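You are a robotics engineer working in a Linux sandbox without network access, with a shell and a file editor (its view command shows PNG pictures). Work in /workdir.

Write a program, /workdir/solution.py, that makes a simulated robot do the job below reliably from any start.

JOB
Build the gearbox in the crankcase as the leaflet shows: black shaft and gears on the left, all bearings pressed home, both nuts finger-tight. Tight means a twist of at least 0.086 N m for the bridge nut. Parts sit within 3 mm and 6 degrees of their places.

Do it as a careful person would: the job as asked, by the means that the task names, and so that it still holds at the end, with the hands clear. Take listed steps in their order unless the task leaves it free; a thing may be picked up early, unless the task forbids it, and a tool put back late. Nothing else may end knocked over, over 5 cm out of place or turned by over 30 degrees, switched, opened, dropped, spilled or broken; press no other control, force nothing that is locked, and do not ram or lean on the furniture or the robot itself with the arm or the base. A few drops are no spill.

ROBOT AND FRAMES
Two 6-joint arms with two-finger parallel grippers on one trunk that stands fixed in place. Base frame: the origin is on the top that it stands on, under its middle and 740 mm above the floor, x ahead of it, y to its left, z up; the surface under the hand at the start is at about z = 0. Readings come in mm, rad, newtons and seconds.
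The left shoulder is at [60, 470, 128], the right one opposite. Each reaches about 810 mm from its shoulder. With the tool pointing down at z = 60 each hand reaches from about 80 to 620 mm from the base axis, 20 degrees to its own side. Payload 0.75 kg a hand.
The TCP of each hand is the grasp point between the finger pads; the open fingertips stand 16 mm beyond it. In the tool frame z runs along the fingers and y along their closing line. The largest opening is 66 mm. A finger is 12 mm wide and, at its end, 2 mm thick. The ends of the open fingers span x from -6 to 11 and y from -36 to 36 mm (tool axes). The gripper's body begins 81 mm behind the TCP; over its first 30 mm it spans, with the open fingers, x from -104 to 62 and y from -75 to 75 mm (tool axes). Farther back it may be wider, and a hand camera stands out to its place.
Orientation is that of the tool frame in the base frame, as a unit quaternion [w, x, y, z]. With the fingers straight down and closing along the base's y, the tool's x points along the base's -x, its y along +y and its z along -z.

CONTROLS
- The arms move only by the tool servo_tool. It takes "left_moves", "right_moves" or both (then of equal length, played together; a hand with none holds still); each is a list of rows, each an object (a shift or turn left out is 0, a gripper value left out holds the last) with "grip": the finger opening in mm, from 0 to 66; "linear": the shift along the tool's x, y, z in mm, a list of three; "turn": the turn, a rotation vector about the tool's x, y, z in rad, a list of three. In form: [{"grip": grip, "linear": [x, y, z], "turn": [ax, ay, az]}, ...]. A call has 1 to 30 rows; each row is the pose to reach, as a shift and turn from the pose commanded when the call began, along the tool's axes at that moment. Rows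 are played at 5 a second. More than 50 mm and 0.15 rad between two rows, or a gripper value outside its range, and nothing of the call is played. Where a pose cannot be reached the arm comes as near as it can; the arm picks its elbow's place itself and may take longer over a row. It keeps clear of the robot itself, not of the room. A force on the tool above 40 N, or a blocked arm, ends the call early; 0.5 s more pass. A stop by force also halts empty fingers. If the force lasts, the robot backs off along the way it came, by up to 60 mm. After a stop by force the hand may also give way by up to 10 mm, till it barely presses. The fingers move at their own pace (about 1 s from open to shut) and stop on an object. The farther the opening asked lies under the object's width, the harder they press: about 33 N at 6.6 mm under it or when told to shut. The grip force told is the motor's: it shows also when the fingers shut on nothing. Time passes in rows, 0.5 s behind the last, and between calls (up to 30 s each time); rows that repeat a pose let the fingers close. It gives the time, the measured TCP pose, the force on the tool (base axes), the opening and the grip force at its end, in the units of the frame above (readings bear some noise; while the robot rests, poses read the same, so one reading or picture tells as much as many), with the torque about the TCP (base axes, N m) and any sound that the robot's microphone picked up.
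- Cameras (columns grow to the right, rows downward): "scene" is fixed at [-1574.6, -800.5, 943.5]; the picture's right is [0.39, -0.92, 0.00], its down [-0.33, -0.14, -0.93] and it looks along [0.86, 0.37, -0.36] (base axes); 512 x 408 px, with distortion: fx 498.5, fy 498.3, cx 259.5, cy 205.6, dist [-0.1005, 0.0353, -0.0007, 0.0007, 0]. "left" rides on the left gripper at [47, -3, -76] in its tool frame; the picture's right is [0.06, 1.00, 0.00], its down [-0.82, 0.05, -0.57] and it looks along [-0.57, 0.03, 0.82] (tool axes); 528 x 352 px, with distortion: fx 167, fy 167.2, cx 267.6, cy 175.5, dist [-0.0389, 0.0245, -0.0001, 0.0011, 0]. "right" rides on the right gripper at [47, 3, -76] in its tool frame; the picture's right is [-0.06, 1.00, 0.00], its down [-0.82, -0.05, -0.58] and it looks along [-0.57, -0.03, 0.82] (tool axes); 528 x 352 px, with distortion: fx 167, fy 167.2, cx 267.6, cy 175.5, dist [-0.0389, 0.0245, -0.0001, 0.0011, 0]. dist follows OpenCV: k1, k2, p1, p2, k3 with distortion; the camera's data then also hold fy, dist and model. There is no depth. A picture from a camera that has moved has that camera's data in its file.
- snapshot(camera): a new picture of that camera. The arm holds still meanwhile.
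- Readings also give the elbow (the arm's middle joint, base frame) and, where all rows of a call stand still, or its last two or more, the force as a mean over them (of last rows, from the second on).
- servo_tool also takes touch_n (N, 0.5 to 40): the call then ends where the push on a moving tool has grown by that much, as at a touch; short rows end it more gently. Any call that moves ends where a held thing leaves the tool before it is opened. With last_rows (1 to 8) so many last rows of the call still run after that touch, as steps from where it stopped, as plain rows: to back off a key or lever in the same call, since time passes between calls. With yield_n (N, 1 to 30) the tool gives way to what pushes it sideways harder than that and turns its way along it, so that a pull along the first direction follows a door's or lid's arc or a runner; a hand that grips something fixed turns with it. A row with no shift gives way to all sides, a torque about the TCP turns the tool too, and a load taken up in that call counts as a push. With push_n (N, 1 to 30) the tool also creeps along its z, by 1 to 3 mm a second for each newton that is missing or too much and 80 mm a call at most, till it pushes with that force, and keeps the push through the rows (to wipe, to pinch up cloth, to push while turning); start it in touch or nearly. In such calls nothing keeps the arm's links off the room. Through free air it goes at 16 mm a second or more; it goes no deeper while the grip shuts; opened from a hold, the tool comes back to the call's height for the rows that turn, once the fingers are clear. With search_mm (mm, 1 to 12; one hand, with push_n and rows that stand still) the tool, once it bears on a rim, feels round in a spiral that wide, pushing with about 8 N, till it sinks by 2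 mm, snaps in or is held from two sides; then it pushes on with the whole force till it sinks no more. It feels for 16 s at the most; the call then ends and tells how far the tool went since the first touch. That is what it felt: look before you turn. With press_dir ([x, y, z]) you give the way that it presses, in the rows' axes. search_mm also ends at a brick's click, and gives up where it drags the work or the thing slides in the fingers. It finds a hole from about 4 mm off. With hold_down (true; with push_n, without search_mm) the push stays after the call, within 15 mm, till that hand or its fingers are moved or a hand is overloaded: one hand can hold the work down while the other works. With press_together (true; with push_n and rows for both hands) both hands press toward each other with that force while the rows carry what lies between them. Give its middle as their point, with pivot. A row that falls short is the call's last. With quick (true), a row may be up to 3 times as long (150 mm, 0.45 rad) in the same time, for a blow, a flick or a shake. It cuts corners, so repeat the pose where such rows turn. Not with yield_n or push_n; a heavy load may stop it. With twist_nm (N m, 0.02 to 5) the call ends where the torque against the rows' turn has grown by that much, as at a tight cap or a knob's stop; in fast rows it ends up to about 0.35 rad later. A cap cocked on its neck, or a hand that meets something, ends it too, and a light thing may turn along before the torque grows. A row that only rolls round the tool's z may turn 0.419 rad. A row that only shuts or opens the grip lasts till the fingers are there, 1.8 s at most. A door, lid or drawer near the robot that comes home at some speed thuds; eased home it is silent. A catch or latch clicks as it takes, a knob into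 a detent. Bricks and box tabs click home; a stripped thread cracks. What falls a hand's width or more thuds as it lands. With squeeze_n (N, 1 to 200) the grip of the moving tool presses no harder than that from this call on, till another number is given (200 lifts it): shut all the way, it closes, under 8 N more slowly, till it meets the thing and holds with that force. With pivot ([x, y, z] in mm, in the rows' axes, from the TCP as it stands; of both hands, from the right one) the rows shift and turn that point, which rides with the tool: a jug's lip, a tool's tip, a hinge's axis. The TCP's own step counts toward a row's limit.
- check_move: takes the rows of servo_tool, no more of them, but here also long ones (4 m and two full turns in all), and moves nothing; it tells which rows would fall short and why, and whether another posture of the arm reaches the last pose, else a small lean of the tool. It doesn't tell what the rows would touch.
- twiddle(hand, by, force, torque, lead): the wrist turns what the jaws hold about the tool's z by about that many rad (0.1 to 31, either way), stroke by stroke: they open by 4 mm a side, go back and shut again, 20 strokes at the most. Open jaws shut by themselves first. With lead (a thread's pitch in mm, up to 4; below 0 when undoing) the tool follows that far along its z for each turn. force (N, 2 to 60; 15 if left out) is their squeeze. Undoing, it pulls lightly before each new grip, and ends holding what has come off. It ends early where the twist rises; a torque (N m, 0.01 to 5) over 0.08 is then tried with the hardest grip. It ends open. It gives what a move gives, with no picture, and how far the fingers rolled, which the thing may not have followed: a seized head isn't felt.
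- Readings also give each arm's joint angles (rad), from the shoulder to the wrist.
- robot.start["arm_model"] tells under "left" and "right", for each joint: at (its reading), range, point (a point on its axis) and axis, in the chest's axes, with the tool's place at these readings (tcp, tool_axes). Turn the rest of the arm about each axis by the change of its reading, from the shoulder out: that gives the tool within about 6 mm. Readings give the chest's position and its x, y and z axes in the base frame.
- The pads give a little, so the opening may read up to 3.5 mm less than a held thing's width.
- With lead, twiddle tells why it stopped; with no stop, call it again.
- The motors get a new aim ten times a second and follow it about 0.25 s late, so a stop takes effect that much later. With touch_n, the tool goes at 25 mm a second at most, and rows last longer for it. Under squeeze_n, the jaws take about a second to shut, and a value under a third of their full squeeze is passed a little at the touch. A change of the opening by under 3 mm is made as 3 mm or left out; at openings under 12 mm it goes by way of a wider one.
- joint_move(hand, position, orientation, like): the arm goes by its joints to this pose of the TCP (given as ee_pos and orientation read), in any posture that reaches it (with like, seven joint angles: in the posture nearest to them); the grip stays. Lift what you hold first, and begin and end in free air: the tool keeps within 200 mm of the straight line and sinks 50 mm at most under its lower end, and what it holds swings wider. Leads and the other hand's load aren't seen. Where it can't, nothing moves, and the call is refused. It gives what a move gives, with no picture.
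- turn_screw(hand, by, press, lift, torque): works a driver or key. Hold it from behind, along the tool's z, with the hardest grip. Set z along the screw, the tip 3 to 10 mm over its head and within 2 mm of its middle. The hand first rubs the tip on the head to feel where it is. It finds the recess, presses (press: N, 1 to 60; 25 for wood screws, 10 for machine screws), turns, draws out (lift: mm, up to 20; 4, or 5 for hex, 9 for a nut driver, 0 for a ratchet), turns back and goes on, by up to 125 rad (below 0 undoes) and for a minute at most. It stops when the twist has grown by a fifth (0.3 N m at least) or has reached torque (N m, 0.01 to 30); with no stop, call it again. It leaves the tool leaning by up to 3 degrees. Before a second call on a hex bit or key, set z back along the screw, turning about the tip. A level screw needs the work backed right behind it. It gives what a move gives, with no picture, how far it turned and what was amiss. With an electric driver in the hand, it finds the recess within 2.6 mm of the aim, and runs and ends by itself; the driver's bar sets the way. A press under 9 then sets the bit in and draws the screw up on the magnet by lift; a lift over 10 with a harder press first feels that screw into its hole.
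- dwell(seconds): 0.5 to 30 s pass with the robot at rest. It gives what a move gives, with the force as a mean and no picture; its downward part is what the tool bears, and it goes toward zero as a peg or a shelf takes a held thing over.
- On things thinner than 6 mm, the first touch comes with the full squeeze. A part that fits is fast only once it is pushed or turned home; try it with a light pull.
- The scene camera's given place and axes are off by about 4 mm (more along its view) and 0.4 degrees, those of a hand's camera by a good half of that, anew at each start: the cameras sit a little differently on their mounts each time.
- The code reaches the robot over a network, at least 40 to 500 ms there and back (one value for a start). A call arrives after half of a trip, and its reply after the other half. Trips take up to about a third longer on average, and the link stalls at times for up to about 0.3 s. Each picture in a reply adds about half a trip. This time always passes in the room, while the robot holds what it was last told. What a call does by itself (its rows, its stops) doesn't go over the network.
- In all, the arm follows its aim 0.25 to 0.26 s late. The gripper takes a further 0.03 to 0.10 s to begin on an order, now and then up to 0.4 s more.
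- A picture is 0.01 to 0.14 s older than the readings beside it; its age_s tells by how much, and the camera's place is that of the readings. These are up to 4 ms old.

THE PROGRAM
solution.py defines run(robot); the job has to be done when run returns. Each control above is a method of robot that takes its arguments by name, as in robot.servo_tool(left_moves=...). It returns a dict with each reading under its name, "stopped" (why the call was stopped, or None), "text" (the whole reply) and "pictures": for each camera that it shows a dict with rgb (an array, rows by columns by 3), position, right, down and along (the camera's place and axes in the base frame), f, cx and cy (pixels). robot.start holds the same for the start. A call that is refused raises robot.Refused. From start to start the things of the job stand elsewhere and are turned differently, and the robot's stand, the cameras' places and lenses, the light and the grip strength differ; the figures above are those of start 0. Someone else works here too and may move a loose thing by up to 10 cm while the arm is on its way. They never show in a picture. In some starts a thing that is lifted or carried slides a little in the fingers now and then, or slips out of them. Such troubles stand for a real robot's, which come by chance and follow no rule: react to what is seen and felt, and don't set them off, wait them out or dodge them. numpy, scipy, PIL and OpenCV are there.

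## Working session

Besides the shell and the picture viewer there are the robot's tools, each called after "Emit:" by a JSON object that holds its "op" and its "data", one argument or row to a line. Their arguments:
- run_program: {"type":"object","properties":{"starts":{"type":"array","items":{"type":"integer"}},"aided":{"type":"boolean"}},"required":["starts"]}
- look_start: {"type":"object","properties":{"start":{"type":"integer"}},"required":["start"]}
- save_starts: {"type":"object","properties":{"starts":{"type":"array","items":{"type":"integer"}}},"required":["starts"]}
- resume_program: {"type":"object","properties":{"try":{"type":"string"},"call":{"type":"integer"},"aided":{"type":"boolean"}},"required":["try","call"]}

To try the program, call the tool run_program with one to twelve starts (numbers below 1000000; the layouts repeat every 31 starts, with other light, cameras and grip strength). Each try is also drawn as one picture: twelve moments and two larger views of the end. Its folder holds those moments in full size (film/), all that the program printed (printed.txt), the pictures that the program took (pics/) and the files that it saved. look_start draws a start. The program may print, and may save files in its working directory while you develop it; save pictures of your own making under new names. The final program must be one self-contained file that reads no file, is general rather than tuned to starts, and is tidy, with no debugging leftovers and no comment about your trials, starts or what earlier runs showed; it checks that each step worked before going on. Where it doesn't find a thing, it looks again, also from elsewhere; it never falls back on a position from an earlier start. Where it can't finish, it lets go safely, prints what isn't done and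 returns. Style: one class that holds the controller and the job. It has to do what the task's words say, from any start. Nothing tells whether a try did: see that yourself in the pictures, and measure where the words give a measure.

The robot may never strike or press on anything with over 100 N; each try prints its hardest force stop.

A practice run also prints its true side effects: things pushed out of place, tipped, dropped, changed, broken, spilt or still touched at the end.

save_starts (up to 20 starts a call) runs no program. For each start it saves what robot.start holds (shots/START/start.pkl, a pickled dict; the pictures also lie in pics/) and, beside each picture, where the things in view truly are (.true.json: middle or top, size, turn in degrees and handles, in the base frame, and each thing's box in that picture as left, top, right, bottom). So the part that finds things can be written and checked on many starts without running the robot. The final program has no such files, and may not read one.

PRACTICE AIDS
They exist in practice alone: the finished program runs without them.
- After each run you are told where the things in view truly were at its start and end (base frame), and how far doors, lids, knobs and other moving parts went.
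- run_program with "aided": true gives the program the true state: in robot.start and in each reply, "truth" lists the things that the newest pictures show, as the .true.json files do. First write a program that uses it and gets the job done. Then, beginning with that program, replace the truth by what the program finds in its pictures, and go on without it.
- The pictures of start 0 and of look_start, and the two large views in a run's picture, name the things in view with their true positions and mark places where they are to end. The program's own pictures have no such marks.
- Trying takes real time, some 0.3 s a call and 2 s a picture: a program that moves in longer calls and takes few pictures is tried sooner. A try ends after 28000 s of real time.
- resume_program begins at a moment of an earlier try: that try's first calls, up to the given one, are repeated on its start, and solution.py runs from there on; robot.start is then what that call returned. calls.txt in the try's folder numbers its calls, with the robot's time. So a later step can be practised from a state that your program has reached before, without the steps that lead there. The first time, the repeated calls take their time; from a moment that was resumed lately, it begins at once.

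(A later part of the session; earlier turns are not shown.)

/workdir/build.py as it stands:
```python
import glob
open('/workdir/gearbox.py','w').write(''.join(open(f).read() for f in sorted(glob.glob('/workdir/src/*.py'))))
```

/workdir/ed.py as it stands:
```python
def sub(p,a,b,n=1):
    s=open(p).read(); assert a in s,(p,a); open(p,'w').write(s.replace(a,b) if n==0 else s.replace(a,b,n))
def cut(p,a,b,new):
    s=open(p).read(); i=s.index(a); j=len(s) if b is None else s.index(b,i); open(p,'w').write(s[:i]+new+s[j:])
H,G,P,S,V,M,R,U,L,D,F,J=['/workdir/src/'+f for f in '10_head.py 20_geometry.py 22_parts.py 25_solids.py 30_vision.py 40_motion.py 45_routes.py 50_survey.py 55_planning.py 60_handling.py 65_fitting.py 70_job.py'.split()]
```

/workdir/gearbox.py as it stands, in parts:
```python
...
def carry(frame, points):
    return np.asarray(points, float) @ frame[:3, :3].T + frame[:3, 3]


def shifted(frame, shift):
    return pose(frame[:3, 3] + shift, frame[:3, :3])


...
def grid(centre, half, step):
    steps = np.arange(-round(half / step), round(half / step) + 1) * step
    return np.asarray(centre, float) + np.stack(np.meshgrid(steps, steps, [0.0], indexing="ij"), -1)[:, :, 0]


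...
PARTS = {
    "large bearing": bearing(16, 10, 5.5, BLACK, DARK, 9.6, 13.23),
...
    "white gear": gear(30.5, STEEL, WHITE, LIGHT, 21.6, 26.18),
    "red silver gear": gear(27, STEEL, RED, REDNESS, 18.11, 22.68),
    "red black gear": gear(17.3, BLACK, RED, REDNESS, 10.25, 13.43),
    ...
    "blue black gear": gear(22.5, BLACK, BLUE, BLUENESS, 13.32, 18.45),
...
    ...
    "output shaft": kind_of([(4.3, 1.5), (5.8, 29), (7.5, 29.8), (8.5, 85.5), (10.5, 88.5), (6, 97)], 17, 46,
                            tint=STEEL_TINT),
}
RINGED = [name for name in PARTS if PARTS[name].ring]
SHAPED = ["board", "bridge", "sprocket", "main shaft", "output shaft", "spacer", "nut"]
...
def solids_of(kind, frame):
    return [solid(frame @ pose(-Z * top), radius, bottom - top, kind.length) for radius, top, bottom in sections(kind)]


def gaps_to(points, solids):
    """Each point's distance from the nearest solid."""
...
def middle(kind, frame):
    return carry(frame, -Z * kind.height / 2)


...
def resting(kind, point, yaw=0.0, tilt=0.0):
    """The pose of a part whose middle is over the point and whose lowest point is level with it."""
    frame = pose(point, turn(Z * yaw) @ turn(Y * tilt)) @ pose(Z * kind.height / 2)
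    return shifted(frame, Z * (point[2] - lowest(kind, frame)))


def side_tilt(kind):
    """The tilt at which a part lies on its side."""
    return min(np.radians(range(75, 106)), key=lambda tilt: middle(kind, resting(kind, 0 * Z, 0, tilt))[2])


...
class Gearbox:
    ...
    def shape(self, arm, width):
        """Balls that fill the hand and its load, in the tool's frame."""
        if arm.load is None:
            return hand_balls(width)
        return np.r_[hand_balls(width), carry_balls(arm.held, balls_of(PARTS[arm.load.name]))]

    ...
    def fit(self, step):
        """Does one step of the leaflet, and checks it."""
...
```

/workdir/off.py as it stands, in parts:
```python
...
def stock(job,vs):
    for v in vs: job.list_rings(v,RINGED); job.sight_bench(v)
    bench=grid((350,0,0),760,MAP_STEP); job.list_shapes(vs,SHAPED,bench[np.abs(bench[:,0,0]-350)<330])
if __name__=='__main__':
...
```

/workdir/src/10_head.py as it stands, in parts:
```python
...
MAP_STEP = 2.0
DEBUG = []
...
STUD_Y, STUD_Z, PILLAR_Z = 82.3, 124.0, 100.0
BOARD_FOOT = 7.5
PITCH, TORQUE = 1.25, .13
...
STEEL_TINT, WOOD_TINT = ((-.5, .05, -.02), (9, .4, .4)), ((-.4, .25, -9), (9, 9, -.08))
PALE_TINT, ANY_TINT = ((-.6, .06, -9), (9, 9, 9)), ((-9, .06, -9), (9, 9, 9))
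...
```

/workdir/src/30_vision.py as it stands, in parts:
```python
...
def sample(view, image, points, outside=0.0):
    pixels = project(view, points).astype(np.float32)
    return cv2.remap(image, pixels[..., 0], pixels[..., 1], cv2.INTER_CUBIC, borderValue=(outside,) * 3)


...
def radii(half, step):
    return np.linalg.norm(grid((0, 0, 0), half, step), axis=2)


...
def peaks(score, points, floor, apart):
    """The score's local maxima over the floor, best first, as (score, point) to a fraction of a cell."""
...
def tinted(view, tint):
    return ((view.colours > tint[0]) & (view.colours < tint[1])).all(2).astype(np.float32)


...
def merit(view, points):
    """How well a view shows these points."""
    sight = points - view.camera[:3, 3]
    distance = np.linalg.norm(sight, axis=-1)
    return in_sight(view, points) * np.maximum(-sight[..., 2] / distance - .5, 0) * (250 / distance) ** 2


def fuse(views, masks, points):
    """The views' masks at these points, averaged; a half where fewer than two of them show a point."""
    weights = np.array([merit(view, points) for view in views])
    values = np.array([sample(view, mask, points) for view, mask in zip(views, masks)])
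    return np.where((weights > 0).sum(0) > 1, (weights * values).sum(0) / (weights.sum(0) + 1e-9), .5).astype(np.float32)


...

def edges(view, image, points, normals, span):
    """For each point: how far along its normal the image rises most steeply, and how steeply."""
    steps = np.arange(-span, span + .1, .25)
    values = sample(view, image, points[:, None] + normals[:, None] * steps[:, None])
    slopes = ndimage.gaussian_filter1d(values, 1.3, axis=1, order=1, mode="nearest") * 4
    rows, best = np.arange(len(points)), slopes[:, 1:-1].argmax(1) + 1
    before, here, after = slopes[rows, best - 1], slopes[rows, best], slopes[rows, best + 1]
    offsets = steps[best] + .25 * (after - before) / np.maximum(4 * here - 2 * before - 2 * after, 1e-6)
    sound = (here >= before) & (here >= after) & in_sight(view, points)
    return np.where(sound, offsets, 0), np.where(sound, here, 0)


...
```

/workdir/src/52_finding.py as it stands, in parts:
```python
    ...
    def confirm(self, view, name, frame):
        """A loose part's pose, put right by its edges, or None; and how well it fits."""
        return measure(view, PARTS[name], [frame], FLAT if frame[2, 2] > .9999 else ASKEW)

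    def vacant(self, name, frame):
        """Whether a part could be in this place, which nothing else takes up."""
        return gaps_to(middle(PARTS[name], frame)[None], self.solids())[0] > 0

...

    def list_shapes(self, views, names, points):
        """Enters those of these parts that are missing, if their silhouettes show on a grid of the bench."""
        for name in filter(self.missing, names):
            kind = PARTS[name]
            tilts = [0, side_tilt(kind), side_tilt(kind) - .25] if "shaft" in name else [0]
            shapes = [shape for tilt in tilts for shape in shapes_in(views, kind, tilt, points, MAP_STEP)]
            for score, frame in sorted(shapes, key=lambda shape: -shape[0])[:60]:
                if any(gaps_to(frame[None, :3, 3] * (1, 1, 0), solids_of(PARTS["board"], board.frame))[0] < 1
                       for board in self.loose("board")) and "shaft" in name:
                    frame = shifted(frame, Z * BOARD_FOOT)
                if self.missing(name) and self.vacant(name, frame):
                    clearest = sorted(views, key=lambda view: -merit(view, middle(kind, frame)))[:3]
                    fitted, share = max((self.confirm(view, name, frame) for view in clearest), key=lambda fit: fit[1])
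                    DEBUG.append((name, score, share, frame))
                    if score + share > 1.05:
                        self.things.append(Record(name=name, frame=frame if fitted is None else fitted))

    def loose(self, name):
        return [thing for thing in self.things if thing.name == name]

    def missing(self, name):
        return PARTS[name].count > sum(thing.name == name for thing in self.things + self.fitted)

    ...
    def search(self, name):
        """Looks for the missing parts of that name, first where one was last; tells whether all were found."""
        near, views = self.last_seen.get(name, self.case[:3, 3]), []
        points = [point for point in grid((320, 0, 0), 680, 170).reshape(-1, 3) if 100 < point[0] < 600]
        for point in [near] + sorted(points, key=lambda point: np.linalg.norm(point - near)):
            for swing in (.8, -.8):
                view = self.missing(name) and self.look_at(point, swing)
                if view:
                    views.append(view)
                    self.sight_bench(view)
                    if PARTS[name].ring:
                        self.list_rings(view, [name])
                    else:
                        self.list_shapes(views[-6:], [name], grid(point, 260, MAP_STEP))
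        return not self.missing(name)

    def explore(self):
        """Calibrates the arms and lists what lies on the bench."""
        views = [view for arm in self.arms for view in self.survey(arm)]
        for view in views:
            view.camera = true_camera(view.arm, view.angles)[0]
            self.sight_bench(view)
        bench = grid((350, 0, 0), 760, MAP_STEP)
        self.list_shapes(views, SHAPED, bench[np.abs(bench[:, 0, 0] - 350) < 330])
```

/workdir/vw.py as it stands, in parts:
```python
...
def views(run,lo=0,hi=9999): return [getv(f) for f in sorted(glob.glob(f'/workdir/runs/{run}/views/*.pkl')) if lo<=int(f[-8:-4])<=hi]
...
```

```bash
cd /workdir; python3 - <<'EOF'
from ed import *
Q='/workdir/src/52_finding.py'
cut(V,'def fuse','def edges','''def fuse(views, tint, points):
    """The share of the views in which these points have that tint; NaN where fewer than two show them."""
    total, weight, count = np.zeros((3,) + points.shape[:-1], np.float32)
    for view in views:
        near = np.ix_(*map(np.unique, np.nonzero(np.abs(points - view.camera[:3, 3]).max(2) < 380)))
        if points[near].size:
            worth = merit(view, points[near])
            total[near] += worth * sample(view, tinted(view, tint), points[near])
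            weight[near] += worth
            count[near] += worth > 0
    return np.where(count > 1, total / (weight + 1e-9), np.nan)


def cross_section(kind, frame, points):
    """The points' distances from a part; under zero within it."""
    if not kind.length:
        return gaps_to(points, solids_of(kind, frame))
    sides = ConvexHull(carry(frame, kind.face[:, :3])[:, :2]).equations
    return (points[..., :2] @ sides[:, :2].T + sides[:, 2]).max(-1)


def shapes_in(views, kind, tilt, points):
    """Where on a grid a part that rests at that tilt fills a patch of its tint, as (score, frame)."""
    yaws = np.arange(0, 3.1 if kind.length else 6.2 if tilt else .1, np.pi / 24)
    stances = [resting(kind, 0 * Z, yaw, tilt) for yaw in yaws]
    rise, size = 2 * middle(kind, stances[0])[2], np.hypot(kind.length / 2 + kind.radius, kind.height / 2) + 8
    levels = np.linspace(0, rise, 1 + 2 * max(1, int(rise / 14)))[1::2]
    slices, found = np.array([fuse(views, kind.tint, points + Z * level) for level in levels]), []
    surely, maybe = np.nan_to_num(slices), np.nan_to_num(slices, nan=1)
    for stance in stances:
        cuts = cross_section(kind, stance, np.array([grid(Z * level, size, MAP_STEP) for level in levels]))
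        inside, around = (cuts < 0) & (radii(size, MAP_STEP) >= (0 if tilt else kind.bore)), (cuts > 2.5) & (cuts < 7)
        score = sum(map(correlate, surely, inside / inside.sum())) - sum(map(correlate, maybe, around / around.sum()))
        if score.max() > .4:
            found += [(value, shifted(stance, point)) for value, point in peaks(score, points, .4, 13)]
    return found


''')
cut(Q,'    def list_shapes','    def loose','''    def guesses(self, views, name, points):
        """Lists of (score, frame) for a part, the likelier ways for it to stand first."""
        kind = PARTS[name]
        if "shaft" in name:
            frames = [resting(kind, carry(board.frame, (x, 0, 0)) * (1, 1, 0) + BOARD_FOOT * Z)
                      for board in self.loose("board") for x in (-BOARD_HOLE, BOARD_HOLE)]
            axis = -Z * np.linspace(10, 60, 6)[None, :, None]
            yield [(np.nan_to_num(fuse(views, kind.tint, carry(frame, axis))).mean() - .35, frame) for frame in frames]
        yield shapes_in(views, kind, 0, points)
        if "shaft" in name:
            yield [shape for raised in (0, .25) for shape in shapes_in(views, kind, side_tilt(kind) - raised, points)]

    def list_shapes(self, views, name, points):
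        """Enters the missing parts of that name into the list, if their silhouettes show on a grid of the bench."""
        for shapes in self.guesses(views, name, points):
            fits = []
            for score, frame in [shape for shape in sorted(shapes, key=lambda shape: -shape[0]) if self.vacant(name, shape[1])][:5]:
                clearest = sorted(views, key=lambda view: -merit(view, middle(PARTS[name], frame)))[:3]
                fitted, share = max((self.confirm(view, name, frame) for view in clearest), key=lambda fit: fit[1])
                fits.append((score + share, frame if fitted is None else fitted))
                DEBUG.append((name, score, share, frame))
            for score, frame in sorted(fits, key=lambda fit: -fit[0]):
                if score > 1.1 and self.missing(name) and self.vacant(name, frame):
                    self.things.append(Record(name=name, frame=frame))
            if not self.missing(name):
                break

''')
sub(Q,'self.list_shapes(views[-6:], [name], grid','self.list_shapes(views[-6:], name, grid')
sub(Q,'        self.list_shapes(views, SHAPED, bench[','        for name in SHAPED:\n            self.list_shapes(views, name, bench[')
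sub(H,'BOARD_FOOT = 7.5','BOARD_HOLE, BOARD_FOOT = 35.0, 7.5')
sub(P,'''17, 46,
                            tint=STEEL_TINT)''','''17, 46,
                            tint=PALE_TINT)''')
sub('off.py','job.list_shapes(vs,SHAPED,bench[np.abs(bench[:,0,0]-350)<330])','[job.list_shapes(vs,n,bench[np.abs(bench[:,0,0]-350)<330]) for n in SHAPED]')
EOF
python3 build.py; export OMP_NUM_THREADS=1; (python3 off.py 008_start14 > v/o1.txt &  python3 off.py 008_start10 > v/o2.txt; wait); head -30 v/o1.txt v/o2.txt
```

```text
==> v/o1.txt <==
time 45.58491539955139 39
board          [407.  70.   8.] tilt   0 yaw   90 score 0.79 share 0.87
board          [407.  70.   8.] tilt   0 yaw   82 score 0.64 share 0.90
board          [406.  70.   8.] tilt   0 yaw   97 score 0.60 share 0.85
board          [406.  70.   8.] tilt   0 yaw   75 score 0.53 share 0.45
board          [403.  72.   8.] tilt   0 yaw   68 score 0.47 share 0.45
sprocket       [ 412. -415.    6.] tilt   0 yaw    0 score 0.89 share 0.57
main shaft     [407. 106.  49.] tilt   0 yaw    0 score -0.29 share 0.45
main shaft     [407.  36.  49.] tilt   0 yaw    0 score -0.35 share 0.56
main shaft     [454. 139.  42.] tilt   0 yaw    0 score 0.57 share 0.81
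output shaft   [407.  36.  56.] tilt   0 yaw    0 score 0.65 share 0.82
output shaft   [407. 106.  56.] tilt   0 yaw    0 score 0.20 share 0.45
spacer         [577. 211.   4.] tilt   0 yaw    0 score 0.83 share 0.88
spacer         [449. -31.   4.] tilt   0 yaw    0 score 0.65 share 0.92
spacer         [367. 559.   4.] tilt   0 yaw    0 score 0.42 share 0.49
spacer         [523. 748.   4.] tilt   0 yaw    0 score 0.40 share 0.45
spacer         [334. 557.   4.] tilt   0 yaw    0 score 0.40 share 0.45
nut            [ 388. -332.    5.] tilt   0 yaw    0 score 0.99 share 0.93
nut            [ 331. -558.    5.] tilt   0 yaw    0 score 0.94 share 0.52
nut            [440. 583.   5.] tilt   0 yaw    0 score 0.54 share 0.51
nut            [51. -3.  5.] tilt   0 yaw    0 score 0.42 share 0.51
nut            [46. 22.  5.] tilt   0 yaw    0 score 0.41 share 0.59
missing ['bridge'] extra []

==> v/o2.txt <==
time 37.3345205783844 31
board          [410. 263.   8.] tilt   0 yaw   90 score 0.80 share 0.84
board          [409. 263.   8.] tilt   0 yaw   82 score 0.67 share 0.78
board          [410. 262.   8.] tilt   0 yaw   97 score 0.57 share 0.72
board          [409. 263.   8.] tilt   0 yaw   75 score 0.54 share 0.45
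board          [411. 288.   8.] tilt   0 yaw   82 score 0.53 share 0.65
bridge         [ 503. -182.    5.] tilt   0 yaw    0 score 0.44 share 0.51
bridge         [ 510. -180.    5.] tilt   0 yaw  172 score 0.43 share 0.45
bridge         [ 486. -172.    5.] tilt   0 yaw  150 score 0.40 share 0.45
bridge         [ 491. -178.    5.] tilt   0 yaw  158 score 0.40 share 0.53
sprocket       [ 377. -409.    6.] tilt   0 yaw    0 score 0.83 share 0.64
sprocket       [ 529. -189.    6.] tilt   0 yaw    0 score 0.47 share 0.45
sprocket       [ 486. -177.    6.] tilt   0 yaw    0 score 0.44 share 0.49
main shaft     [409. 226.  49.] tilt   0 yaw    0 score -0.32 share 0.57
main shaft     [410. 296.  49.] tilt   0 yaw    0 score -0.35 share 0.45
main shaft     [349. 317.  42.] tilt   0 yaw    0 score 0.59 share 0.75
output shaft   [409. 226.  56.] tilt   0 yaw    0 score 0.63 share 0.82
output shaft   [410. 296.  56.] tilt   0 yaw    0 score 0.32 share 0.45
spacer         [415. 373.   4.] tilt   0 yaw    0 score 0.86 share 0.82
spacer         [196. 509.   4.] tilt   0 yaw    0 score 0.86 share 0.73
spacer         [ 468. -172.    4.] tilt   0 yaw    0 score 0.62 share 0.45
spacer         [ 549. -205.    4.] tilt   0 yaw    0 score 0.41 share 0.45
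nut            [ 343. -204.    5.] tilt   0 yaw    0 score 0.92 share 1.00
nut            [ 285. -365.    5.] tilt   0 yaw    0 score 0.86 share 0.95
nut            [ 172. -442.    5.] tilt   0 yaw    0 score 0.51 share 0.60
nut            [524. 756.   5.] tilt   0 yaw    0 score 0.48 share 0.58
nut            [ 479. -643.    5.] tilt   0 yaw    0 score 0.41 share 0.58
missing ['bridge'] extra []
```

```bash
cd /workdir; ls; wc -l src/*.py
```

```text
__pycache__
an1.py
an10.py
an11.py
an12.py
an13.py
an14.py
an15.py
an16.py
an2.py
an20.py
an21.py
an3.py
an4.py
an5.py
an6.py
an7.py
an8.py
an9.py
ba0.py
ba1.py
ba2.py
ba3.py
build.py
dev0.py
devrun.py
ed.py
ex.py
exp_bearing.py
gearbox.py
geo.py
lst.py
mont.py
off.py
pics
rd.py
runs
shots
solution.py
src
src_v1
src_v2
start0
t1.py
t2.py
t3.py
t_case.py
t_det.py
v
vw.py
   74 src/10_head.py
  159 src/20_geometry.py
   95 src/22_parts.py
  100 src/25_solids.py
  410 src/30_vision.py
  118 src/40_motion.py
   82 src/45_routes.py
  113 src/50_survey.py
  108 src/52_finding.py
   98 src/55_planning.py
  115 src/60_handling.py
   92 src/65_fitting.py
   60 src/70_job.py
 1624 total
```

```bash
cd /workdir; cat src/10_head.py src/20_geometry.py src/22_parts.py src/25_solids.py
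```

```text
"""Builds the gearbox of the leaflet with two soft arms and their hand cameras.

The arms first calibrate themselves on the crankcase's bolt holes and on the parts that lie on the
bench. Each part is then found, picked up, measured in the fingers, brought to its place and checked.
Lengths are in mm; a pose is a 4 x 4 matrix in the base frame.
"""
from types import SimpleNamespace as Record

import cv2
import numpy as np
from scipy import ndimage
from scipy.spatial import ConvexHull
from scipy.spatial.transform import Rotation

X, Y, Z = np.eye(3)
DOWN = np.diag([-1.0, 1.0, -1.0])

# The robot.
JOINTS = [0, 1, 3, 4, 5, 6]
DEAD_BAND = np.array([2.2, 11.0, 5.5, 1.0, 1.3, 1.3]) / 1000
STILL = np.array([.5, .7, .7, 1.3, 1.3, 3.0]) / 1000
REVERSAL = .003
STIFFNESS = np.array([43, 265, 227, 78, 37, 10.4]) * 1000
CALIBRATION_SPREAD = np.array([6, 6, 4, .008, .008] + [.05] * 6 + [2.5] * 3 + [.005] * 3)
CONTACT, BEARING, LAG = 8.0, 5.0, 2.0
WRIST, REACH = 200.0, 575.0
TIP, PAD_X = 16.0, 3.0
OPEN = 66.0
FINGER = np.array([(x, y, z) for z, xs, ys in ((16, (-3, 9), (0, 2.5)), (0, (-9, 13), (1.5, 8)),
                                               (-47, (-27, 27), (7, 26)), (-75, (-21, 21), (7, 26)))
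                   for x in xs for y in ys], float)
BODY = np.array([(x, y, -92, 19) for x in (-19, 4) for y in (-60, -40, -20, 0, 20, 40, 60)]
                + [(-60, 0, -118, 27), (-91, 0, -118, 27), (52, 0, -84, 15)]
                + [(0, 0, z, 44) for z in (-135, -168, -200)], float)
MARGIN, HOVER = 18.0, 35.0
PROBES = np.array([(0, 0), (1.5, 0), (-1.5, 0), (0, 1.5), (0, -1.5), (2.2, 2), (-2.2, -2), (2.2, -2), (-2.2, 2)])
ROUTE_HEIGHTS = (75, 150, 190)
RELAY_LEANS, SIDE_LEANS = (.1, .3, .5, .7, -.15, -.35), (.85, 1.0, 1.3, 1.6, 1.9, -.8, -1.3, -1.6, -1.9)
TWISTS = [.09 * count * way for count in range(1, 7) for way in (1, -1)]
ATTEMPTS = 8
MAP_STEP = 2.0
DEBUG = []

# How far a part may be from where it is thought to be: shifts and turns.
FLAT, ASKEW = (3, 3, .1, .002, .002, .1), (3, 3, 3, .1, .1, .1)
IN_HAND, ON_AXIS = (2.5, .5, 2.5, .03, .1, .03), (.4, .4, 3, .08, .08, .1)

# The crankcase in its own frame: the origin is on the bench, midway between the two seats.
BOLT_HOLES = np.array([[-57.44, 82.94], [-59.05, -10.28], [-45.32, -98.83], [45.74, -98.47], [64.94, -12.23],
                       [148.95, -2.72], [134.92, 80.09], [81.12, 96.39], [26.31, 103.8]])
CASE_AHEAD = 300.0
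RIM_Z = 45.4
SEAT_Y, SEAT_Z = 20.58, 38.5
STUD_Y, STUD_Z, PILLAR_Z = 82.3, 124.0, 100.0
BOARD_HOLE, BOARD_FOOT = 35.0, 7.5
PITCH, TORQUE = 1.25, .13

# The far side of the bench, where the leaflet stands and leans back.
FAR_BENCH = np.stack(np.meshgrid(np.arange(470, 720, 10), np.arange(-715, 720, 10), [0.0], indexing="ij"), -1)[:, :, 0]
LEAFLET_LEAN = .33

# Colours against the bench: log brightness, log red over green, log blue over green.
HOLE, SHADE = (-.7, .03, .03), (-.1, 0, 0)
STEEL, WHITE, BLACK = (.3, .12, .13), (.6, .12, .13), (-.7, .1, .1)
RED, YELLOW, BLUE = (-.1, .8, .1), (.25, .3, -.62), (0, -.22, .52)
STEEL_TEETH, BLACK_TEETH = (-.12, .07, .06), (-.55, .05, .05)
BENCH_TINT, DARK_TINT = ((-.6, -.06, -.06), (.4, .06, .06)), ((-9, -9, -9), (-.45, 9, 9))
STEEL_TINT, WOOD_TINT = ((-.5, .05, -.02), (9, .4, .4)), ((-.4, .25, -9), (9, 9, -.08))
PALE_TINT, ANY_TINT = ((-.6, .06, -9), (9, 9, 9)), ((-9, .06, -9), (9, 9, 9))
COLOUR_WEIGHT, EDGE_WEIGHT = np.float32([1, 2, 2]), np.float32([1, 3, 3])
REDNESS, YELLOWNESS, BLUENESS = (1, -1, 0), (.5, .5, -1), (-1, 0, 1)
LIGHT, DARK = (.33, .33, .33), (-.33, -.33, -.33)


def unit(vector):
    return vector / np.linalg.norm(vector, axis=-1, keepdims=True)


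def turn(vector):
    return cv2.Rodrigues(np.asarray(vector, float))[0]


def turn_vector(matrix):
    return Rotation.from_matrix(matrix).as_rotvec()


def pose(position=(0, 0, 0), axes=np.eye(3)):
    result = np.eye(4)
    result[:3, :3], result[:3, 3] = axes, position
    return result


def square(axes):
    u, _, vt = np.linalg.svd(np.array(axes, float).T)
    return u @ vt


def invert(frame):
    return pose(-frame[:3, 3] @ frame[:3, :3], frame[:3, :3].T)


def carry(frame, points):
    return np.asarray(points, float) @ frame[:3, :3].T + frame[:3, 3]


def shifted(frame, shift):
    return pose(frame[:3, 3] + shift, frame[:3, :3])


def nudged(frame, twist):
    """The frame, shifted by twist[:3] and turned about its own origin by twist[3:] (base axes)."""
    return pose(frame[:3, 3] + twist[:3], turn(twist[3:]) @ frame[:3, :3])


def difference(goal, frame):
    return np.r_[goal[:3, 3] - frame[:3, 3], turn_vector(goal[:3, :3] @ frame[:3, :3].T)]


def tool_pose(position, yaw, lean=0.0):
    """Fingers down, the camera looking along yaw; a positive lean points the fingers that way, too."""
    return pose(position, turn(Z * yaw) @ turn(-Y * lean) @ DOWN)


def wrap(angle, period=2 * np.pi):
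    return (angle + period / 2) % period - period / 2


def circle(count):
    angles = np.arange(count) * 2 * np.pi / count
    return np.c_[np.cos(angles), np.sin(angles), np.zeros(count)]


def grid(centre, half, step):
    steps = np.arange(-round(half / step), round(half / step) + 1) * step
    return np.asarray(centre, float) + np.stack(np.meshgrid(steps, steps, [0.0], indexing="ij"), -1)[:, :, 0]


def chain(arm, angles):
    """The tool's pose at these joint angles, and each joint's axis and a point on it."""
    rotation, shift, axes, points = np.eye(3), np.zeros(3), [], []
    for axis, point, angle in zip(arm.axes, arm.points, angles - arm.zero):
        axes.append(rotation @ axis)
        points.append(rotation @ point + shift)
        rotation = rotation @ turn(axis * angle)
        shift = points[-1] - rotation @ point
    return pose(shift, rotation) @ arm.tool, np.array(axes), np.array(points)


def twists(axes, points, at):
    return np.c_[np.cross(axes, at - points), axes].T


def solve_chain(arm, goal, angles):
    """The joint angles near the given ones that reach the goal, or None."""
    angles = np.array(angles, float)
    for _ in range(25):
        tool, axes, points = chain(arm, angles)
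        error = difference(goal, tool)
        if np.abs(error[:3]).max() < .005 and np.abs(error[3:]).max() < 2e-5:
            return angles
        step = np.linalg.lstsq(twists(axes, points, tool[:3, 3]), error, rcond=None)[0]
        angles += step / max(1, np.abs(step).max() / .5)
    return None


def mounting(arm):
    """Where the arm's foot truly stands, against where it is said to."""
    tilt = turn(np.r_[arm.calibration[3:5], 0])
    return pose(arm.calibration[:3] + arm.shoulder - tilt @ arm.shoulder, tilt)


def true_tool(arm, angles):
    return mounting(arm) @ chain(arm, angles + arm.calibration[5:11])[0]


def true_mount(arm):
    return arm.mount @ pose(arm.calibration[11:14], turn(arm.calibration[14:]))


def true_camera(arm, angles):
    """The hand camera's pose, and how it moves with each figure of the calibration."""
    foot = mounting(arm)
    tool, axes, points = chain(arm, angles + arm.calibration[5:11])
    camera = foot @ tool @ true_mount(arm)
    slopes = np.zeros((6, len(arm.calibration)))
    slopes[:3, :3] = np.eye(3)
    slopes[:, 3:5] = twists(np.eye(3)[:2], carry(foot, arm.shoulder), camera[:3, 3])
    slopes[:, 5:11] = twists(axes @ foot[:3, :3].T, carry(foot, points), camera[:3, 3])
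    slopes[:3, 11:14] = slopes[3:, 14:] = camera[:3, :3]
    return camera, slopes


def joint_angles(arm, goal, stretch=0.0):
    """The readings at which the tool truly has this pose, or None where it is out of the arm's easy reach."""
    goal = invert(mounting(arm)) @ goal
    wrist = carry(goal, -WRIST * Z) - arm.shoulder
    if np.linalg.norm(wrist) > REACH + stretch:
        return None
    seed = np.array([np.arctan2(wrist[1], wrist[0]) * arm.axes[0, 2], .2, 1.3, 0, 1.6, 0])
    tool, axes, _ = chain(arm, seed)
    seed[5] = np.arctan2(np.cross(tool[:3, 1], goal[:3, 1]) @ axes[5], tool[:3, 1] @ goal[:3, 1])
    angles = solve_chain(arm, goal, seed)
    if angles is None:
        return None
    angles -= arm.calibration[5:11]
    room = np.minimum(angles - arm.limits[:, 0], arm.limits[:, 1] - angles)
    return angles if room.min() > .14 - stretch / 150 else None


def rows_between(arm, start, goal, stride):
    """How many rows a move between two sets of joint angles needs."""
    tools = [chain(arm, angles)[0] for angles in np.linspace(start, goal, 5)]
    steps = np.array([difference(after, before) for before, after in zip(tools, tools[1:])]) * 4
    return 1 + int(max(np.linalg.norm(steps[:, :3], axis=1).max() / stride,
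                       np.linalg.norm(steps[:, 3:], axis=1).max() / .135))


def strain(arm, angles):
    """Grows as the arm stretches and its wrist twists, where it moves less exactly."""
    wrist = chain(arm, angles)[2][4] - arm.shoulder
    return (max(0, np.linalg.norm(wrist) - 440) / 90) ** 2 + .08 * angles[5] ** 2 + .3 * angles[3] ** 2


def heading(frame):
    return np.arctan2(frame[1, 0], frame[0, 0])


def lies(frame):
    return frame[2, 2] < .7


def opening(kind):
    return min(OPEN, kind.width + 12)


def loop(corners, step):
    """Points at even steps round an anticlockwise polygon, and their outward normals."""
    corners = np.r_[corners, corners[:1]]
    along = np.r_[0, np.cumsum(np.linalg.norm(np.diff(corners, axis=0), axis=1))]
    marks = np.linspace(0, along[-1], int(along[-1] / step), endpoint=False) + step / 2
    before, after = (np.array([np.interp(marks + lead, along, axis) for axis in corners.T]).T for lead in (-.2, .2))
    return np.c_[(before + after) / 2, np.cross(unit(after - before), Z)]


def bridge_face():
    rims = np.vstack([circle(48) * radius + X * side * x for x, radius in ((SEAT_Y, 20.7), (STUD_Y, 11)) for side in (1, -1)])
    holes = [circle(48) * radius + X * side * x for x, radius in ((SEAT_Y, 14), (STUD_Y, 4.1)) for side in (1, -1)]
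    return np.vstack([loop(rims[ConvexHull(rims[:, :2]).vertices], 5)] + [loop(hole, 2.5) for hole in holes])


def sprocket_face():
    angles = np.arange(260) * 2 * np.pi / 260
    return loop(circle(260) * (30 - 7.3 * np.abs(np.sin(6.5 * angles)))[:, None] - 4 * Z, 2.3)


def kind_of(profile, width, depth, count=1, length=0.0, bands=None, ring=None, tint=ANY_TINT, bore=0.0, face=None, wall=0.0,
            pad=PAD_X):
    """profile: (radius, depth under the top) at the end of each section; length draws it out sideways.
    width, depth and pad: where the fingertips grip it. bands: the top face's colours out to each radius.
    ring: the colour axis and radii of its clearest band. tint: the range of its colours.
    face: a plate's outline, and wall: its thickness."""
    return Record(profile=profile, radius=max(profile)[0], height=profile[-1][1], width=width, depth=depth, count=count,
                  length=length, bands=bands, ring=ring, tint=tint, bore=bore, face=face, wall=wall, pad=pad)


def bearing(radius, height, depth, seal, axis, inner, outer):
    return kind_of([(radius, height)], 2 * radius, depth, 2, ring=(axis, inner, outer),
                   bands=[(5.8, HOLE), (inner, STEEL), (outer, seal), (radius, STEEL)])


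def gear(radius, body, paint, axis, inner, outer):
    bands = [(8.6, HOLE), (inner, body), (outer, paint), (radius, BLACK_TEETH if body == BLACK else STEEL_TEETH)]
    return kind_of([(radius, 12)], 2 * radius, 8, bands=bands, ring=(axis, 8.6 if paint == WHITE else inner, outer))


PARTS = {
    "large bearing": bearing(16, 10, 5.5, BLACK, DARK, 9.6, 13.23),
    "small bearing": bearing(14, 8, 4.5, RED, REDNESS, 8.19, 12.5),
    "white gear": gear(30.5, STEEL, WHITE, LIGHT, 21.6, 26.18),
    "red silver gear": gear(27, STEEL, RED, REDNESS, 18.11, 22.68),
    "red black gear": gear(17.3, BLACK, RED, REDNESS, 10.25, 13.43),
    "yellow silver gear": gear(24.5, STEEL, YELLOW, YELLOWNESS, 15.56, 19.78),
    "yellow black gear": gear(20, BLACK, YELLOW, YELLOWNESS, 10.89, 15.75),
    "blue silver gear": gear(21.7, STEEL, BLUE, BLUENESS, 13.08, 17.04),
    "blue black gear": gear(22.5, BLACK, BLUE, BLUENESS, 13.32, 18.45),
    "spacer": kind_of([(11.3, .6), (12, 7.4), (11.3, 8)], 24, 5, 2, bore=8.7, tint=PALE_TINT),
    "sprocket": kind_of([(10, 4), (29.8, 12)], 59, 9, face=sprocket_face(), wall=6, tint=PALE_TINT),
    "nut": kind_of([(5.8, .7), (6.5, 8.2), (8.4, 10)], 12.5, 5.5, 2, tint=DARK_TINT, pad=0),
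    "bridge": kind_of([(20.5, 10)], 41, 7, length=145, tint=STEEL_TINT, face=bridge_face()),
    "board": kind_of([(22, 16)], 44, 0, length=84, tint=WOOD_TINT, wall=16,
                     face=loop(np.array([(60, 22, 0), (-60, 22, 0), (-60, -22, 0), (60, -22, 0)]), 4)),
    "main shaft": kind_of([(5, .8), (6, 15), (7.5, 15.8), (8.5, 59.5), (13.5, 71.5), (10.5, 74.5), (6, 83)], 17, 38,
                          tint=DARK_TINT),
    "output shaft": kind_of([(4.3, 1.5), (5.8, 29), (7.5, 29.8), (8.5, 85.5), (10.5, 88.5), (6, 97)], 17, 46,
                            tint=PALE_TINT),
}
RINGED = [name for name in PARTS if PARTS[name].ring]
SHAPED = ["board", "bridge", "sprocket", "main shaft", "output shaft", "spacer", "nut"]


def step_of(name, y, top, mouth, over=0.0, floor=None, depth=None, release=.5, slack=LAG, mesh=-9.0,
            leans=(0, .15, .3, .45), upright=4, relay=7):
    """y and top: the part's place in the crankcase. mouth: the height at which its foot meets what takes it.
    over: what it has to be carried over. floor: what the fingertips stay over. depth: how deep they grip it.
    release and slack: how far over its place it is let go. mesh: from this height down, teeth may stop it.
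    leans: the tool's; upright and relay: the costs of leaning and of setting it down on the way."""
    kind = PARTS[name]
    return Record(name=name, place=pose((-.2, y, top), turn(Z * np.pi / 2)), entry=mouth + kind.height - top,
                  rise=max(mouth + 6, over) + kind.height + 12 - top, floor=floor, depth=depth or kind.depth,
                  release=release, slack=slack, mesh=mesh, leans=leans, upright=upright, relay=relay)


def leaflet_steps():
    """The steps of the leaflet, in its order."""
    ends = {-SEAT_Y: 128.5, SEAT_Y: 114.5}
    gears = [("white gear", -SEAT_Y, 55)] + [(f"{colour} {body} gear", y, top)
                                             for colour, top in (("red", 67), ("yellow", 79), ("blue", 91))
                                             for body, y in (("silver", -SEAT_Y), ("black", SEAT_Y))]
    pressed = {"depth": 4, "leans": (0, .1, .2, .3), "upright": 30}
    return ([step_of("large bearing", y, 40, SEAT_Z, floor=SEAT_Z, **pressed) for y in ends]
            + [step_of(name, y, ends[y], 40, 50, leans=(0, .15, .3, .45, .6, .75, .9, 1.0, -.8), upright=1, relay=20)
               for name, y in zip(("output shaft", "main shaft"), ends)]
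            + [step_of(name, y, top, 99.5, ends[y], mesh=14) for name, y, top in gears]
            + [step_of("spacer", y, 99, 99.5, ends[y]) for y in ends]
            + [step_of("bridge", 0, 110, STUD_Z, max(ends.values()))]
            + [step_of("small bearing", y, 112, ends[y], floor=110, slack=4, **pressed) for y in ends]
            + [step_of("nut", y, 120, STUD_Z, release=9, leans=(0,)) for y in (-STUD_Y, STUD_Y)]
            + [step_of("sprocket", -SEAT_Y, 124, ends[-SEAT_Y], mesh=20, leans=(0, .15, .3), upright=15)])


def solid(frame, radius, height, length=0.0, width=0.0):
    """A body under the frame's origin: an upright cylinder, drawn out along x by length and along y by width."""
    return np.r_[invert(frame @ pose(-Z * height / 2))[:3].ravel(), length / 2, width / 2, height / 2, radius]


def sections(kind):
    """(radius, top, bottom) of each section of a part, as depths under its top."""
    return [(radius, top, bottom) for (_, top), (radius, bottom) in zip([(0, 0)] + kind.profile, kind.profile)]


def solids_of(kind, frame):
    return [solid(frame @ pose(-Z * top), radius, bottom - top, kind.length) for radius, top, bottom in sections(kind)]


def gaps_to(points, solids):
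    """Each point's distance from the nearest solid."""
    solids = np.asarray(solids)
    frames = solids[:, :12].reshape(-1, 3, 4)
    over = np.abs(frames[..., :3] @ points.reshape(-1, 3).T + frames[..., 3:]) - solids[:, 12:15, None]
    aside, above = np.hypot(*np.maximum(over[:, :2], 0).transpose(1, 0, 2)) - solids[:, 15:], over[:, 2]
    gaps = np.hypot(np.maximum(aside, 0), np.maximum(above, 0)) + np.minimum(np.maximum(aside, above), 0)
    return gaps.min(0).reshape(points.shape[:-1])


def clearance(balls, solids):
    """The least gap between balls (x, y, z, radius) and solids."""
    return (gaps_to(balls[:, :3], solids) - balls[:, 3]).min()


def middle(kind, frame):
    return carry(frame, -Z * kind.height / 2)


def lowest(kind, frame):
    """The height of a part's lowest point."""
    drop = max(depth * frame[2, 2] + radius * np.hypot(*frame[2, :2]) for radius, *ends in sections(kind) for depth in ends)
    return frame[2, 3] - drop - abs(frame[2, 0]) * kind.length / 2


def resting(kind, point, yaw=0.0, tilt=0.0):
    """The pose of a part whose middle is over the point and whose lowest point is level with it."""
    frame = pose(point, turn(Z * yaw) @ turn(Y * tilt)) @ pose(Z * kind.height / 2)
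    return shifted(frame, Z * (point[2] - lowest(kind, frame)))


def side_tilt(kind):
    """The tilt at which a part lies on its side."""
    return min(np.radians(range(75, 106)), key=lambda tilt: middle(kind, resting(kind, 0 * Z, 0, tilt))[2])


def fingers(width):
    """The corners of the two fingers in the tool's frame."""
    one = FINGER + Y * width / 2
    return np.array([one, one * (1, -1, 1)])


def tip_height(tool, width):
    return carry(tool, fingers(width))[..., 2].min()


def grip_pose(kind, frame, yaw, way, floor=None):
    """The tool's pose with the pads on a part's axis, and how far it had to be raised to keep them off the floor."""
    tool = frame @ tool_pose(-Z * way.depth, yaw, way.lean) @ pose((-kind.pad, 0, -TIP))
    lift = (floor or lowest(kind, frame)) + 1.5 - tip_height(tool, kind.width)
    return shifted(tool, Z * max(lift, -3 if lies(frame) else 0)), max(lift, 0)


def carry_balls(frame, balls):
    return np.c_[carry(frame, balls[:, :3]), balls[:, 3]]


def hand_balls(width):
    """Balls that fill the gripper, in the tool's frame."""
    cuts, balls = FINGER.reshape(-1, 4, 3)[::-1], []
    for z in (15, 10, 4, -4, -14, -28, -44, -62):
        x0, y0, x1, y1 = (np.interp(z, cuts[:, 0, 2], cuts[:, corner, axis]) for corner in (0, 3) for axis in (0, 1))
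        radius = (y1 - y0) / 2
        balls += [(x, side * (width + y0 + y1) / 2, z, radius)
                  for x in np.linspace(x0 + radius, x1 - radius, 4) for side in (1, -1)]
    return np.r_[balls, BODY]


def balls_of(kind):
    """Balls that fill a part, in its own frame."""
    balls = []
    for radius, top, bottom in sections(kind):
        size = min(radius, (bottom - top) / 2)
        balls += [(*(point + (x, 0, -depth)), size) for point in circle(12 if size < radius else 1) * (radius - size)
                  for x in np.linspace(-kind.length / 2, kind.length / 2, 1 + int(kind.length / 20))
                  for depth in np.linspace(top + size, bottom - size, 1 + int((bottom - top) / 13))]
    return np.array(balls)


def arm_balls(arm, angles, hand):
    """The hand's balls and those of the forearm, in the base frame."""
    tool, _, points = chain(arm, angles + arm.calibration[5:11])
    forearm = np.c_[np.linspace(points[2], points[4], 6)[1:-1], np.full(4, 40.0)]
    return carry_balls(mounting(arm), np.r_[carry_balls(tool, hand), forearm])
```

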